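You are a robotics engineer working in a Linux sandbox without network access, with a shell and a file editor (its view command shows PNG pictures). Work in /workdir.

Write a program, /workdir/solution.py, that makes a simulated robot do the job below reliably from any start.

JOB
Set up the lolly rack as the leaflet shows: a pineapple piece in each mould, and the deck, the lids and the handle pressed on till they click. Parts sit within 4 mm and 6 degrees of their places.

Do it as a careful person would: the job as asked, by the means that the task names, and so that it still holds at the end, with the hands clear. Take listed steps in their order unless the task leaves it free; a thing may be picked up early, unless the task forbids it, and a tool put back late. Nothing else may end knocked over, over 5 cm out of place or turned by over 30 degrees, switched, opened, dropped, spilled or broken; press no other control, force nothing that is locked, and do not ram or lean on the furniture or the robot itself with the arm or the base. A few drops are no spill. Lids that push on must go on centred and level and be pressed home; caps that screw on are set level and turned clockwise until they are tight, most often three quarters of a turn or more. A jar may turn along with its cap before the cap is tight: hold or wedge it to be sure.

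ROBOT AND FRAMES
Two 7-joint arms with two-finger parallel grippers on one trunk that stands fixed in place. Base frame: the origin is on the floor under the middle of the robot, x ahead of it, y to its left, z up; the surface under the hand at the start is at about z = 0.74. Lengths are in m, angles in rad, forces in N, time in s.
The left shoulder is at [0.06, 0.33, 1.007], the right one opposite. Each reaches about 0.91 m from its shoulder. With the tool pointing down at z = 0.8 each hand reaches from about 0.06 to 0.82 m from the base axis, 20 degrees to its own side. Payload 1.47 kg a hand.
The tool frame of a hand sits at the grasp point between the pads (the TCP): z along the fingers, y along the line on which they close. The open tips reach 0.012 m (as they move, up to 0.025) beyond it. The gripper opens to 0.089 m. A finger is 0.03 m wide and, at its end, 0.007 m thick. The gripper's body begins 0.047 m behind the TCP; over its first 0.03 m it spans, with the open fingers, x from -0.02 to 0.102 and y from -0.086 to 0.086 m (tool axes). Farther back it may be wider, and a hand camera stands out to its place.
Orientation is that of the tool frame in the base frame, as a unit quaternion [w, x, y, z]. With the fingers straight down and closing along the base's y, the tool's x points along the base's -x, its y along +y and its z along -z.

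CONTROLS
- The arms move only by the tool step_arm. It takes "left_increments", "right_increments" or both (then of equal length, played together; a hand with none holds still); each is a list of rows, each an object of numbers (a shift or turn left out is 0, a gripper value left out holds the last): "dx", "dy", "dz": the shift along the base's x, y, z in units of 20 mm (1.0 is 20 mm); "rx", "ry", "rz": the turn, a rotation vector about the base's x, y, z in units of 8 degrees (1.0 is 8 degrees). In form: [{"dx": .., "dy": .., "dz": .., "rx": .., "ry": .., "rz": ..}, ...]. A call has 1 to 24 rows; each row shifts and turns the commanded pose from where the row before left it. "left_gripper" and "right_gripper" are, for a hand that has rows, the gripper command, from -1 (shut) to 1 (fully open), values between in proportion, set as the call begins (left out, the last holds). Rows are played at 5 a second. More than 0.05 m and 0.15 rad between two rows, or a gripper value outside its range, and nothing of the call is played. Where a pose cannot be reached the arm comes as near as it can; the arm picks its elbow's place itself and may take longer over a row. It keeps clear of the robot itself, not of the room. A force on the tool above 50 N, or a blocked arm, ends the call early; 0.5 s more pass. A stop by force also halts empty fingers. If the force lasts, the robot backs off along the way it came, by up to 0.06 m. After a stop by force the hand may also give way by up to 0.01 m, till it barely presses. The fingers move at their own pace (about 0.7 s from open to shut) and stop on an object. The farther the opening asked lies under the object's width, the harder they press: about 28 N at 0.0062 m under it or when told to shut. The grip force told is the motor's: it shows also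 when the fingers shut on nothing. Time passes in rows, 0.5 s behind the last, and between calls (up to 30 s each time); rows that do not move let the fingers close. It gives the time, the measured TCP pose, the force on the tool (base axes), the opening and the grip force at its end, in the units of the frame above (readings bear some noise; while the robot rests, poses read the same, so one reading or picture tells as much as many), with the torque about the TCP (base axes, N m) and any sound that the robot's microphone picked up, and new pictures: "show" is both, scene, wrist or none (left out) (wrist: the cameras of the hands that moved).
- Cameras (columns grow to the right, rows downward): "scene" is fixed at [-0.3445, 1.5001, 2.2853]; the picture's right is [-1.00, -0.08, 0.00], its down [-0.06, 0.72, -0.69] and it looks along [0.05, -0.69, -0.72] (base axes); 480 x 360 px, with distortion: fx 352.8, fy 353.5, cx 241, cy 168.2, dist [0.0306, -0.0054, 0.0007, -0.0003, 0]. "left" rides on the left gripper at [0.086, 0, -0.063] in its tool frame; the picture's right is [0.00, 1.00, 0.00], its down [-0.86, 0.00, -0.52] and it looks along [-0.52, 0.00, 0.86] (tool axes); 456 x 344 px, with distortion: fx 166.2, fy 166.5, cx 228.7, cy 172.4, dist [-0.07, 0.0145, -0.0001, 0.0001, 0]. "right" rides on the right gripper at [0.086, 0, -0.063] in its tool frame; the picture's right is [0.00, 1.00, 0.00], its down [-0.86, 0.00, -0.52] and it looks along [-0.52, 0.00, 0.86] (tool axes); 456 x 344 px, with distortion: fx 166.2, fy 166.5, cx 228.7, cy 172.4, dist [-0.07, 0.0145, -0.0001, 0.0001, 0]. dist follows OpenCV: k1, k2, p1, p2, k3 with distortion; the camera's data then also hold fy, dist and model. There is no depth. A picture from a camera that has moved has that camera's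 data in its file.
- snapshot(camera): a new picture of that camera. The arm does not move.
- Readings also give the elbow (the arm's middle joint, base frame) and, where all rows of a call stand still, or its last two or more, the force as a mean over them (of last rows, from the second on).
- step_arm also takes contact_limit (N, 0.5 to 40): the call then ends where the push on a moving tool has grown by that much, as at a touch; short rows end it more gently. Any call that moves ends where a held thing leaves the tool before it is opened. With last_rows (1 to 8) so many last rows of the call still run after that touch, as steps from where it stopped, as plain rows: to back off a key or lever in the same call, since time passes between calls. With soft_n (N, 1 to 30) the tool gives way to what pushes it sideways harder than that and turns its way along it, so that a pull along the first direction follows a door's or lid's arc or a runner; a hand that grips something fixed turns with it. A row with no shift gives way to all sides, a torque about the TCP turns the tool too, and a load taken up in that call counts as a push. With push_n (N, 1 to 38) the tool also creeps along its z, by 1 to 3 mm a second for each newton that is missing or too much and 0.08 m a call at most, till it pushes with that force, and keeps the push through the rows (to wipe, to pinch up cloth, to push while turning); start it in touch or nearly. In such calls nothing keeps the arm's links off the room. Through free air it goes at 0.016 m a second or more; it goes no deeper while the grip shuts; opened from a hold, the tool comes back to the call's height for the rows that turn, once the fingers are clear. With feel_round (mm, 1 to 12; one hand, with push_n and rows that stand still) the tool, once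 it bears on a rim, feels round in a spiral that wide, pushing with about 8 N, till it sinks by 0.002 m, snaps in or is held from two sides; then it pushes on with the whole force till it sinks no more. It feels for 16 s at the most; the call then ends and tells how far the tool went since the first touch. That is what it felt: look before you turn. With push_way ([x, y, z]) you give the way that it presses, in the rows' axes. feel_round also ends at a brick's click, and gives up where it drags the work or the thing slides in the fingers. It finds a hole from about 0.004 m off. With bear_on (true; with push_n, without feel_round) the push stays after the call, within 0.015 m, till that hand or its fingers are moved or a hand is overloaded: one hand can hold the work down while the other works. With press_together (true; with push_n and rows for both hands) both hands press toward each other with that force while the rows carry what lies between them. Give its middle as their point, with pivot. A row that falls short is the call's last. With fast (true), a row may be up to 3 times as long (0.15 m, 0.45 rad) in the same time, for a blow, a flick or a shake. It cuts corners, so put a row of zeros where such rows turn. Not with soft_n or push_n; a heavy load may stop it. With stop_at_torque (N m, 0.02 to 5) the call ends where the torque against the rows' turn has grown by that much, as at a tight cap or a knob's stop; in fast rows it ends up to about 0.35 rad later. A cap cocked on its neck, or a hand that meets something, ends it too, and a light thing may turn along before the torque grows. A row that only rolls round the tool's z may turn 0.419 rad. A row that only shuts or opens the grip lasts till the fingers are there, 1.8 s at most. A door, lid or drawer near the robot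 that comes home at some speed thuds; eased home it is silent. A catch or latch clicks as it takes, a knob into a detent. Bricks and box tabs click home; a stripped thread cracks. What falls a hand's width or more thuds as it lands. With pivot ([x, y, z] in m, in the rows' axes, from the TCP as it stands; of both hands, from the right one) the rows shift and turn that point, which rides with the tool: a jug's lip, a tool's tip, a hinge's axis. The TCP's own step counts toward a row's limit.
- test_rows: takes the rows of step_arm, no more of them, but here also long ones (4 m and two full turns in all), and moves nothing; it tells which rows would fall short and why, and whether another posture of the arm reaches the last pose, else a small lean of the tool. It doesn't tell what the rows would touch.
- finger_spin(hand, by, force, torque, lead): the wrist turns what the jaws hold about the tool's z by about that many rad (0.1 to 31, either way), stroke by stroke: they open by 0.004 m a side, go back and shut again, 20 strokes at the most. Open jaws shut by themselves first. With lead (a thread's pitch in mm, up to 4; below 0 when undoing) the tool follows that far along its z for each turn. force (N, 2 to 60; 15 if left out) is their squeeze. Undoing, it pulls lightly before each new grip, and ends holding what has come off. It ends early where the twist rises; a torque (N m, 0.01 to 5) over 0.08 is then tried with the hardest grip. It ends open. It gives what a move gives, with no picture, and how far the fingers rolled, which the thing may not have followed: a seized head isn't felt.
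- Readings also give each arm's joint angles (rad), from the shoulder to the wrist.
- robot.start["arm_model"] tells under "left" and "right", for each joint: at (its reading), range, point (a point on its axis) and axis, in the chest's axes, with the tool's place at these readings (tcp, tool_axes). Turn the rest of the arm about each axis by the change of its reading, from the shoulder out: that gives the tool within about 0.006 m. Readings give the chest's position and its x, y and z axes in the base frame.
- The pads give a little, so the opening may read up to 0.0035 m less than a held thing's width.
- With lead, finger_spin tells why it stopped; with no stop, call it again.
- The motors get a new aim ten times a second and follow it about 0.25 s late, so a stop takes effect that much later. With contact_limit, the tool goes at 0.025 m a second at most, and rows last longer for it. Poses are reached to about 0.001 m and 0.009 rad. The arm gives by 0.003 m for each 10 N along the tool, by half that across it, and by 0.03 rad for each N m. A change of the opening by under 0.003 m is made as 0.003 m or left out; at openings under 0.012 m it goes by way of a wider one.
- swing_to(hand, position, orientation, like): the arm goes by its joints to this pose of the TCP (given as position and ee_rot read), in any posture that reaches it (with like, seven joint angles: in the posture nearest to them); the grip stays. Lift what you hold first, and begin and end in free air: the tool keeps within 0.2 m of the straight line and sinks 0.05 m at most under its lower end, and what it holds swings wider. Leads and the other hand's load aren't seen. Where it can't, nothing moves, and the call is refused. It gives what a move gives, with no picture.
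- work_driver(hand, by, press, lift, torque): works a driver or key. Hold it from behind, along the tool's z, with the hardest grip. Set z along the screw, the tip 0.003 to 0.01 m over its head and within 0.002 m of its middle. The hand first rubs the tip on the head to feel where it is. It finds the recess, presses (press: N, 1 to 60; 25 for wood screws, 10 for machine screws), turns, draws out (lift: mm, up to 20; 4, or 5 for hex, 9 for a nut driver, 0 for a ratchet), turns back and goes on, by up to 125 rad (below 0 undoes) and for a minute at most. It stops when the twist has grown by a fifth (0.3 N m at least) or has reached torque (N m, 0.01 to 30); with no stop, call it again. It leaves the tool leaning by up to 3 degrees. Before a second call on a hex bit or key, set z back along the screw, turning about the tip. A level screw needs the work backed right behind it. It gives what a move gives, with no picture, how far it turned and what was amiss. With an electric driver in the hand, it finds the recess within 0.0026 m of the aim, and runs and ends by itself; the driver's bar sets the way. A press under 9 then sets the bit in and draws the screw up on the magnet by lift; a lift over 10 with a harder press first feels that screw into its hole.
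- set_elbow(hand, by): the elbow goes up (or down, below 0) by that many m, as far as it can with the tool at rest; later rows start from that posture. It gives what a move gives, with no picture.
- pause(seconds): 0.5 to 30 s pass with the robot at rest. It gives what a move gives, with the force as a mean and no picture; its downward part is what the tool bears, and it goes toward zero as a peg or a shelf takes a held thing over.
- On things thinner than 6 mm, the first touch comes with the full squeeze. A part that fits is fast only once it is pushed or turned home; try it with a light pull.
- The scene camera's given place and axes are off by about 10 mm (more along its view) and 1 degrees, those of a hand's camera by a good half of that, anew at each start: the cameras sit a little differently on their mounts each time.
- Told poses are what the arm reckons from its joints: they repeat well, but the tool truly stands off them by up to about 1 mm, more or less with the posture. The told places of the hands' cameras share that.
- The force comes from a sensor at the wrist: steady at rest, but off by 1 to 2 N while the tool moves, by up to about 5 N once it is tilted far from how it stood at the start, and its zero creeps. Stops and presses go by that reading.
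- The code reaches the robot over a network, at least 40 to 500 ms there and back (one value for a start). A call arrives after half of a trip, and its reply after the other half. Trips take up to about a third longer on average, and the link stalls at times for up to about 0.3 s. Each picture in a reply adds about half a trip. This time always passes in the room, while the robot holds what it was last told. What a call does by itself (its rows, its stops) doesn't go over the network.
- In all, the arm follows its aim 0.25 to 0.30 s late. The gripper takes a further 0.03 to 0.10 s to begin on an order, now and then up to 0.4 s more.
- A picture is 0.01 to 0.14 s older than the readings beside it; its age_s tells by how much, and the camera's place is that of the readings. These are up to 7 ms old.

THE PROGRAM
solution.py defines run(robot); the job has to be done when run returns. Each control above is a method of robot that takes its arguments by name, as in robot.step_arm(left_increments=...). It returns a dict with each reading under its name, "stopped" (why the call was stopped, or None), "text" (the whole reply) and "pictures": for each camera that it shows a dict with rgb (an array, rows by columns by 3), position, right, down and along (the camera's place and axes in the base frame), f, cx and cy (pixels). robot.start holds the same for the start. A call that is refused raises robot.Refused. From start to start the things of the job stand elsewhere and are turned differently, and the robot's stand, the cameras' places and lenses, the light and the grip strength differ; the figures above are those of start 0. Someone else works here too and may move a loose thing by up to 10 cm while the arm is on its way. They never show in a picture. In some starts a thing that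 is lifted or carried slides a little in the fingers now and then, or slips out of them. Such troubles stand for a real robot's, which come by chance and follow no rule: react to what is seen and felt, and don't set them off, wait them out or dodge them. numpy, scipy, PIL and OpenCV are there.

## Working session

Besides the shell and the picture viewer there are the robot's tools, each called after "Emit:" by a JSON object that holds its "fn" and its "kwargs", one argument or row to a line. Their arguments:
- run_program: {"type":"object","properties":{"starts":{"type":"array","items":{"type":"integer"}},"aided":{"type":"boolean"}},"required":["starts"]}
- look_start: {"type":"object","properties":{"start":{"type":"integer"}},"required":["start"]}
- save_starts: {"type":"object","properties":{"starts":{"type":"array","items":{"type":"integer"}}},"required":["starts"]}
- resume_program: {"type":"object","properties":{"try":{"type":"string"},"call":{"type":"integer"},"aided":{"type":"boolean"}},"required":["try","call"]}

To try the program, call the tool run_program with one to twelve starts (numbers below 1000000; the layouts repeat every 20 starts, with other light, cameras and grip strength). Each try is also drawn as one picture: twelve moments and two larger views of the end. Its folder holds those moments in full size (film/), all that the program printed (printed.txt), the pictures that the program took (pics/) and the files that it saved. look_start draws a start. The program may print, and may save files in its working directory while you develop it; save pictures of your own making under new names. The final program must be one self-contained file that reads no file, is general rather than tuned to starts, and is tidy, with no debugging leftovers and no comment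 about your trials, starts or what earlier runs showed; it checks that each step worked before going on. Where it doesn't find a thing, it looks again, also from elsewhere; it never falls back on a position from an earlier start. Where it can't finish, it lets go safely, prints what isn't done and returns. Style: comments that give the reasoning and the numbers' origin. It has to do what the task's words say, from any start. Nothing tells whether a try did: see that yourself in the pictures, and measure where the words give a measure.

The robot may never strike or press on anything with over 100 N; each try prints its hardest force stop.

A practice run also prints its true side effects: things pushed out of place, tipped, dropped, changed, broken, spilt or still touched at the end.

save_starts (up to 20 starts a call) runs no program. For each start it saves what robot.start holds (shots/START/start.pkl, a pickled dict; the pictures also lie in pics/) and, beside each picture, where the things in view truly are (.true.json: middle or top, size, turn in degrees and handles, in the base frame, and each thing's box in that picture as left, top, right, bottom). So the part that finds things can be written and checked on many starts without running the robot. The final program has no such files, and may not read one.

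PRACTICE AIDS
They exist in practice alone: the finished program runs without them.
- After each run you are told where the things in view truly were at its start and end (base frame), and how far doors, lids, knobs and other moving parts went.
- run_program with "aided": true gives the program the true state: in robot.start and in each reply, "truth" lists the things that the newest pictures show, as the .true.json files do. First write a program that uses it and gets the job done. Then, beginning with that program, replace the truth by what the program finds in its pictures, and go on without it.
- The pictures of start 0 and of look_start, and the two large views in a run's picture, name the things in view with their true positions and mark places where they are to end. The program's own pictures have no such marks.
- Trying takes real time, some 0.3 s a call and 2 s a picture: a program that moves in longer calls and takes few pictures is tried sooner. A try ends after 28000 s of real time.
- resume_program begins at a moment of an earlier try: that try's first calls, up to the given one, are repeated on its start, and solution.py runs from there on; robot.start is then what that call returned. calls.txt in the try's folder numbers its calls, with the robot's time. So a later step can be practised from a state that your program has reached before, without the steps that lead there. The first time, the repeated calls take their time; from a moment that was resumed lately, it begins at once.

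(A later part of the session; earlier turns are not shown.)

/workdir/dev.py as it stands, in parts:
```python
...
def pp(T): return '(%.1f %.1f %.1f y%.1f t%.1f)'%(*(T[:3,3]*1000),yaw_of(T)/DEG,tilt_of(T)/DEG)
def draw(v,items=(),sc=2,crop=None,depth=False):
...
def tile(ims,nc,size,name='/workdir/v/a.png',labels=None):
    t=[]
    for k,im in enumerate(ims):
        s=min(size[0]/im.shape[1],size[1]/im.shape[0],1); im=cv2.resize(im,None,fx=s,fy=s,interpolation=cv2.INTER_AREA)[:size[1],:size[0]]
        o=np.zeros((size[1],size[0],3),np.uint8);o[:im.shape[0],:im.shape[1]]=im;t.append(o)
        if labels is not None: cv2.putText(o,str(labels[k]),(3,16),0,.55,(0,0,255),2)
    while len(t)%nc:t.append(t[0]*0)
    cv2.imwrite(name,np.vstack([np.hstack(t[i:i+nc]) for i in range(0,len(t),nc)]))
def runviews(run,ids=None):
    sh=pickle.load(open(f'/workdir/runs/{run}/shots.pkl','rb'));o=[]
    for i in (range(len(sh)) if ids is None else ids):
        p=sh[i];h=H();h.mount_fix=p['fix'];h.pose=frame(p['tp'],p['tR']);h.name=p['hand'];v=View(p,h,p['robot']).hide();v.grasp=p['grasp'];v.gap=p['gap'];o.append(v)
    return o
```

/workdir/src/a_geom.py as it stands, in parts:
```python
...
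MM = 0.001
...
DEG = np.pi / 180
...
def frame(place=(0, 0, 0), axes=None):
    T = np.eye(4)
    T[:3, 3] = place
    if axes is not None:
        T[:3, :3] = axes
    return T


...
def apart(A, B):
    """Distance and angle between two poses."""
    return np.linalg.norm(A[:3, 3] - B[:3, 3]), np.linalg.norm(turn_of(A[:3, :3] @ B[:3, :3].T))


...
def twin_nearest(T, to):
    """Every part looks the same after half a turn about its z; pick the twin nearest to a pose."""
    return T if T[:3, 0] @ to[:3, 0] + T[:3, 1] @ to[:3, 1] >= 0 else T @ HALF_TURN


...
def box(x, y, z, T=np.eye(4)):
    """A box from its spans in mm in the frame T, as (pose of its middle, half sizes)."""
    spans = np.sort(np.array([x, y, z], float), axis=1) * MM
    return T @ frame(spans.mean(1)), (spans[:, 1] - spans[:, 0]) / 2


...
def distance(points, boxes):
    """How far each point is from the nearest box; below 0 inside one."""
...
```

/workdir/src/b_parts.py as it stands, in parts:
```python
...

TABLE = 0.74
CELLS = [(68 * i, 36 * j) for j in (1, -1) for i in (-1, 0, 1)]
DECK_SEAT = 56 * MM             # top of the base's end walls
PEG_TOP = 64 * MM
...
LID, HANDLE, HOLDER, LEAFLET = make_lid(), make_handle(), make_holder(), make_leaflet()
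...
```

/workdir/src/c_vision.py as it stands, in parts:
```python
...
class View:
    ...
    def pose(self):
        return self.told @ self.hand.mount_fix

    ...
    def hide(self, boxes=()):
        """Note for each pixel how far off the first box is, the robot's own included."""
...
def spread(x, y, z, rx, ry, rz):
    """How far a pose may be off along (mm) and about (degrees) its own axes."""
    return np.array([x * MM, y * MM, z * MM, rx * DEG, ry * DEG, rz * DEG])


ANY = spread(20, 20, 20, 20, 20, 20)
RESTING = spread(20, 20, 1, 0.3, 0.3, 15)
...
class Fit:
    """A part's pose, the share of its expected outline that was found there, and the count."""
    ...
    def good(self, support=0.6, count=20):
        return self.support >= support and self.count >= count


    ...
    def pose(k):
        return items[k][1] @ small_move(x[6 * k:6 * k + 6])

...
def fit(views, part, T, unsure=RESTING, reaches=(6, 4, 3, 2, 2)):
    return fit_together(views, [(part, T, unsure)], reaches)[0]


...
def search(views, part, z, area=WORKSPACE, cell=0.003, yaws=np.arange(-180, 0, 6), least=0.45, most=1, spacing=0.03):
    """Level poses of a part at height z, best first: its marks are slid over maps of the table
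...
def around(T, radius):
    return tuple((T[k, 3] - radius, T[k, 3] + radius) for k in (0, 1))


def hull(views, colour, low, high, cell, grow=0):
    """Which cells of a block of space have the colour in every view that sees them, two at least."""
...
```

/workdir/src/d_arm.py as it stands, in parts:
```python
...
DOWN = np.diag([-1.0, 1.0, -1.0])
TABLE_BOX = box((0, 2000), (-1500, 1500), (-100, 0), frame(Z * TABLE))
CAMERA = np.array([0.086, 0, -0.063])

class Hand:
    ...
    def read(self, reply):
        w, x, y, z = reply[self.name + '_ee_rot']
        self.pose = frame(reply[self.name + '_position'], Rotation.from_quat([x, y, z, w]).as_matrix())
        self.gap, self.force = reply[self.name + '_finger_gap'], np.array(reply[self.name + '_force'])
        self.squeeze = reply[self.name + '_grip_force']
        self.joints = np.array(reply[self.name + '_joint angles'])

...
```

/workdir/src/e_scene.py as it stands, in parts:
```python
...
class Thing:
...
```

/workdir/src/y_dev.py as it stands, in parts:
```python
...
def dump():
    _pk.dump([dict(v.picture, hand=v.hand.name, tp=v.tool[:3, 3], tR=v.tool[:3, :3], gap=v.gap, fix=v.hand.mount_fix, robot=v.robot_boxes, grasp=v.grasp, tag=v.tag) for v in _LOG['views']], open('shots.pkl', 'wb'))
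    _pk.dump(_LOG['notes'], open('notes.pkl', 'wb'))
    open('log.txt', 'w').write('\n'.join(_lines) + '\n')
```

View /workdir/v/a.png

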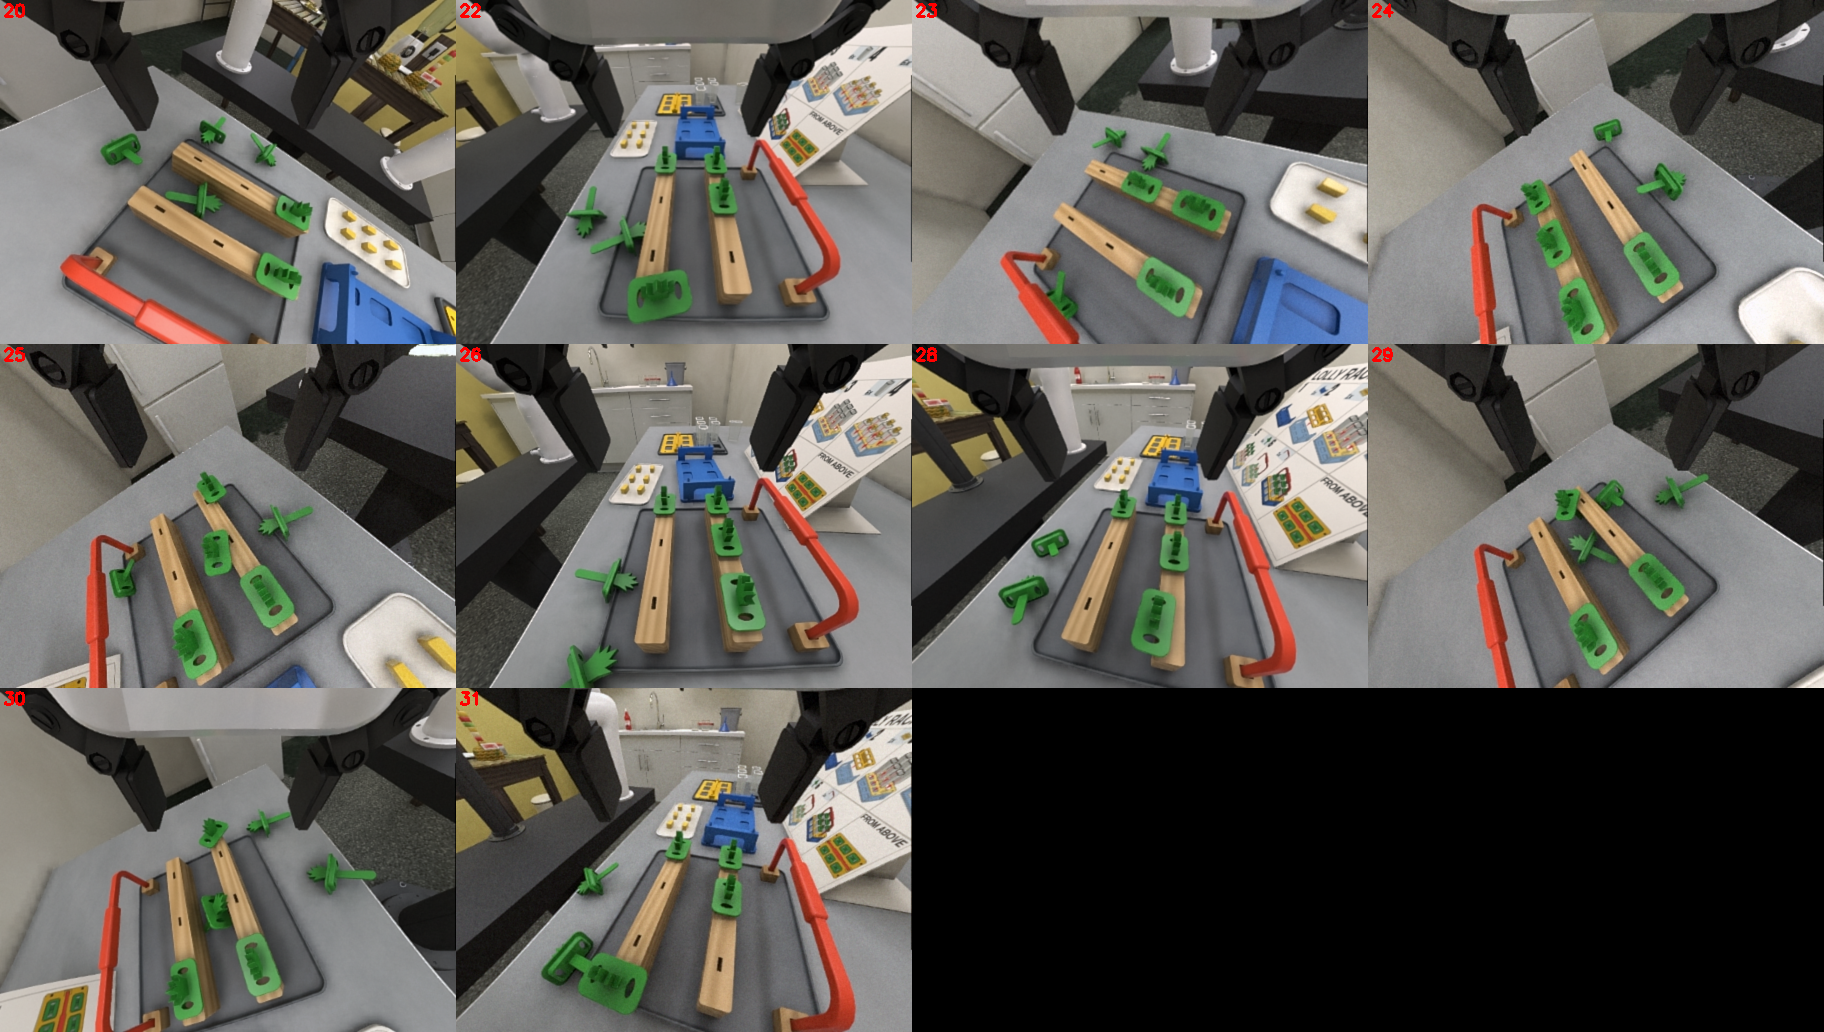

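```bash
cd /workdir && cat >> src/c_vision.py <<'E'


def locate(views, part, point, solid=(), taken=(), tries=6):
    """The pose of a part that lies anyhow near a point. Random poses are bred till the part's edges
    lie within the space that has its colour; the best few are then fitted to the pictures."""
    size = np.linalg.norm(part.points, axis=1).max()
    cell, low = size / 26, point - 1.5 * size
    filled = hull(views, part.colour, low, point + 1.5 * size, cell)
    cells = low + cell * np.argwhere(filled)
    free = (distance(cells, list(solid) + [TABLE_BOX]) > -0.001) & (distance(cells, taken) > 0.001)
    filled[filled] = free
    seeds = cells[free & (np.linalg.norm(cells - point, axis=1) < 0.6 * size)]
    if len(seeds) < 10:
        return Fit(frame(point), 0, 0)
    outside = np.minimum(ndimage.distance_transform_edt(~filled), 5)
    chance = np.random.default_rng(len(seeds))
    body = chance.permutation(part.points)
    picks = [0]
    for _ in range(47):             # 48 edge points, each as far as can be from those before
        picks.append(np.linalg.norm(body[:, None] - body[picks], axis=-1).min(1).argmax())
    middle = body.mean(0)

    def misfit(places, turns):
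        index = ((body[picks] - middle) @ turns.as_matrix().swapaxes(1, 2) + places[:, None] - low) / cell
        return ndimage.map_coordinates(outside, index.transpose(2, 0, 1), order=1, cval=5).mean(1)

    places, turns = chance.choice(seeds, 6000), Rotation.from_quat(chance.normal(size=(6000, 4)))
    cost = misfit(places, turns)
    for k in range(50):
        if k in (0, 10, 25):
            keep = np.argsort(cost)[:len(cost) // 4]
            places, turns, cost = places[keep], turns[keep], cost[keep]
        step = chance.normal(size=(len(cost), 6)) * 0.25 * 0.95 ** k
        new_places, new_turns = places + step[:, :3] * size / 4, Rotation.from_rotvec(step[:, 3:]) * turns
        new_cost = misfit(new_places, new_turns)
        better = (new_cost < cost)[:, None]
        places, cost = np.where(better, new_places, places), np.minimum(cost, new_cost)
        turns = Rotation.from_quat(np.where(better, new_turns.as_quat(), turns.as_quat()))
    poses = []
    for k in np.argsort(cost):
        T = frame(places[k], turns[k].as_matrix()) @ frame(-middle)
        gaps = np.array([apart(twin_nearest(T, other), other) for other in poses]).reshape(-1, 2)
        if len(poses) < tries and (gaps / (0.008, 25 * DEG)).max(1).min(initial=2) > 1:
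            poses.append(T)
    fits = [fit(views, part, T, ANY, (5, 3, 2)) for T in poses]
    return fit(views, part, max(fits, key=lambda f: f.support * f.count).pose, ANY, (3, 2, 2))
E
python - <<'E'
import re
s=open('/workdir/src/d_arm.py').read()
s=s.replace("TABLE_BOX = box((0, 2000), (-1500, 1500), (-100, 0), frame(Z * TABLE))\n","")
open('/workdir/src/d_arm.py','w').write(s)
s=open('/workdir/src/b_parts.py').read()
s=s.replace("TABLE = 0.74\n","TABLE = 0.74\nTABLE_BOX = box((0, 2000), (-1500, 1500), (-100, 0), frame(Z * TABLE))\n")
open('/workdir/src/b_parts.py','w').write(s)
E
cat > t7.py <<'E'
from dev import *
import sys
ims=[];lab=[];out={}
for i in (20,22,23,24,25,26,28,29,30,31):
    run='013_start%d'%i;V=runviews(run);sh=pickle.load(open(f'runs/{run}/shots.pkl','rb'));N=pickle.load(open(f'runs/{run}/notes.pkl','rb'))
    things=[Thing(globals()[n],T) for n,T in N['things']]
    W=[v for v,p in zip(V,sh) if p['tag']=='holder']
    if i==24:
        for v in W:v.hide()
        h=[t for t in things if t.part is HOLDER][0];h.pose=fit(W,HOLDER,search(W,HOLDER,TABLE,around(h.pose,.08),yaws=np.arange(-180,180,3),least=.2)[0],RESTING,(10,6,4,3,2)).pose
        things=[t for t in things if t.part not in (HANDLE,LID)]+[Thing(HANDLE,h.pose@frame((0,.125,.004)))]
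        for x in (-82,0,82):
            for y in (-45,45):
                f=fit(W,LID,h.pose@frame((x*MM,y*MM,.06)),spread(2,2,2,3,3,4),(4,3,2))
                if f.good(.55):things.append(Thing(LID,f.pose))
    for k,c in enumerate(N['clumps'][:5]):
        U=[v for v,p in zip(V,sh) if p['tag']=='clump%d'%k]
        lids=[b for t in things if t.part is LID for b in t.boxes];solid=[b for t in things if t.part is not LID for b in t.boxes]
        if distance(c,lids)<.01: continue
        for v in U+W:v.hide(solid+lids)
        t0=time.time();f=locate(U+W,LID,c,solid,lids);t1=time.time()-t0
        g=fit(U,LID,f.pose,ANY,(3,2,2))
        print(i,k,c.round(3)*1000,pp(f.pose),'%.2f %d | %.2f %d'%(f.support,f.count,g.support,g.count),'xz %.2f'%f.pose[2,0],'%.1fs'%t1)
        if f.count: ims+= [draw(v,[(LID,f.pose)],3,12) for v in U[:2]];lab+=['%d/%d'%(i,k)]*2
        if g.good(.55):things.append(Thing(LID,g.pose))
    out[i]=[([n for n in ('LEAFLET', 'DECK', 'BASE', 'HOLDER', 'HANDLE', 'LID') if globals()[n] is t.part][0], t.pose) for t in things]
    print(i,'lids',sum(t.part is LID for t in things))
pickle.dump(out,open('lids.pkl','wb'))
tile(ims,10,(190,190),labels=lab)
E
python t7.py
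```

```text
20 0 [ 537. -285.  763.] (536.2 -287.9 757.8 y170.6 t111.8) 0.86 526 | 0.86 292 xz -0.00 0.6s
20 1 [ 395. -202.  761.] (396.4 -202.6 758.7 y-86.3 t94.0) 0.86 645 | 0.89 303 xz 0.00 0.5s
20 2 [361. -92. 763.] (359.8 -88.7 758.1 y-4.6 t112.1) 0.86 608 | 0.91 299 xz 0.00 0.5s
20 3 [ 534. -139.  764.] (532.8 -138.1 762.5 y28.2 t96.5) 0.86 473 | 0.87 216 xz -0.02 0.7s
20 lids 6
22 0 [ 525. -289.  790.] (537.5 -272.1 800.8 y11.4 t2.4) 0.90 404 | 0.89 199 xz -0.02 0.4s
22 1 [ 403. -150.  763.] (401.5 -153.3 758.6 y2.1 t111.9) 0.84 599 | 0.83 293 xz 0.02 0.5s
22 2 [ 476. -192.  765.] (479.8 -191.1 763.1 y118.5 t93.5) 0.91 592 | 0.92 267 xz -0.01 0.5s
22 lids 6
23 0 [ 391. -279.  761.] (392.9 -279.9 758.6 y-97.4 t98.4) 0.84 610 | 0.88 301 xz 0.01 0.5s
23 1 [ 381. -395.  762.] (378.5 -395.8 757.9 y-106.6 t111.7) 0.83 598 | 0.85 269 xz -0.01 0.4s
23 2 [ 654. -289.  773.] (671.1 -294.1 762.6 y-82.8 t117.2) 0.92 350 | 0.92 228 xz 0.00 0.5s
23 lids 6
24 4 [ 495. -350.  763.] (494.5 -352.5 757.6 y157.2 t112.1) 0.87 600 | 0.82 282 xz 0.01 0.5s
24 lids 5
25 0 [ 717. -113.  765.] (719.0 -113.1 761.0 y98.9 t118.5) 0.89 455 | 0.91 217 xz -0.01 0.5s
25 1 [545. -41. 792.] (542.9 -42.5 798.3 y-112.9 t5.9) 0.90 413 | 0.93 198 xz 0.04 0.5s
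25 2 [ 500. -148.  801.] (501.9 -145.9 799.6 y91.6 t2.2) 0.89 437 | 0.90 185 xz -0.00 0.4s
25 3 [439. -46. 760.] (441.9 -46.7 757.7 y73.9 t97.7) 0.80 584 | 0.82 257 xz -0.00 0.6s
25 lids 6
26 0 [ 454. -294.  762.] (453.1 -290.4 758.2 y130.4 t95.9) 0.87 539 | 0.89 290 xz 0.00 0.5s
26 1 [ 452. -187.  762.] (452.4 -187.0 758.0 y-93.1 t105.4) 0.82 552 | 0.87 259 xz 0.00 0.6s
26 lids 6
28 0 [ 316. -136.  762.] (314.0 -135.9 758.3 y51.6 t111.6) 0.87 588 | 0.87 275 xz 0.01 0.5s
28 1 [ 335. -224.  761.] (332.6 -222.0 758.1 y-139.2 t112.3) 0.87 611 | 0.88 296 xz -0.03 0.5s
28 2 [ 510. -221.  804.] (512.8 -220.2 799.9 y-91.6 t1.3) 0.96 372 | 0.95 179 xz -0.02 0.5s
28 3 [708. -30. 813.] (720.5 -27.4 802.4 y-85.5 t47.4) 0.26 82 | 0.24 45 xz -0.02 0.5s
28 4 [709.  67. 825.] (721.2 83.2 809.8 y-96.1 t91.8) 0.29 76 | 0.28 50 xz 0.25 0.5s
28 lids 6
29 0 [ 572. -218.  798.] (569.3 -219.5 799.1 y47.6 t4.4) 0.86 399 | 0.88 176 xz -0.06 0.5s
29 1 [ 583. -151.  763.] (583.3 -150.7 761.6 y32.8 t72.1) 0.86 412 | 0.85 186 xz -0.01 0.7s
29 2 [ 500. -208.  766.] (500.2 -209.9 765.3 y-172.1 t118.9) 0.80 506 | 0.72 206 xz 0.19 0.6s
29 3 [ 410. -144.  759.] (409.6 -143.6 758.0 y65.8 t111.7) 0.78 582 | 0.74 244 xz 0.01 0.5s
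29 4 [795.  35. 819.] (804.5 42.8 803.6 y-87.0 t52.4) 0.26 74 | 0.31 63 xz -0.03 0.6s
29 lids 6
30 0 [ 620. -140.  776.] (621.3 -141.9 779.6 y101.9 t49.7) 0.89 471 | 0.87 200 xz 0.16 0.7s
30 1 [ 587. -272.  798.] (587.7 -269.0 799.9 y-139.4 t2.1) 0.95 455 | 0.94 206 xz -0.02 0.4s
30 2 [ 437. -137.  763.] (441.3 -140.1 758.1 y52.4 t111.7) 0.82 563 | 0.88 296 xz 0.03 0.5s
30 3 [ 492. -282.  762.] (492.3 -283.4 758.4 y-98.4 t94.9) 0.85 651 | 0.91 293 xz -0.01 0.5s
30 4 [851. -60. 813.] (870.8 -59.1 803.5 y-84.2 t54.4) 0.29 93 | 0.32 63 xz -0.03 0.5s
30 lids 6
31 0 [ 378. -219.  780.] (336.8 -212.5 757.5 y-96.9 t111.9) 0.82 540 | 0.84 279 xz -0.02 0.6s
31 1 [286. -94. 762.] (284.5 -94.8 757.8 y137.4 t111.9) 0.86 607 | 0.86 301 xz 0.00 0.6s
31 2 [ 400. -270.  759.] (399.8 -270.0 759.3 y0.0 t0.0) 0.00 0 | 0.00 0 xz 0.00 0.2s
31 lids 5
```

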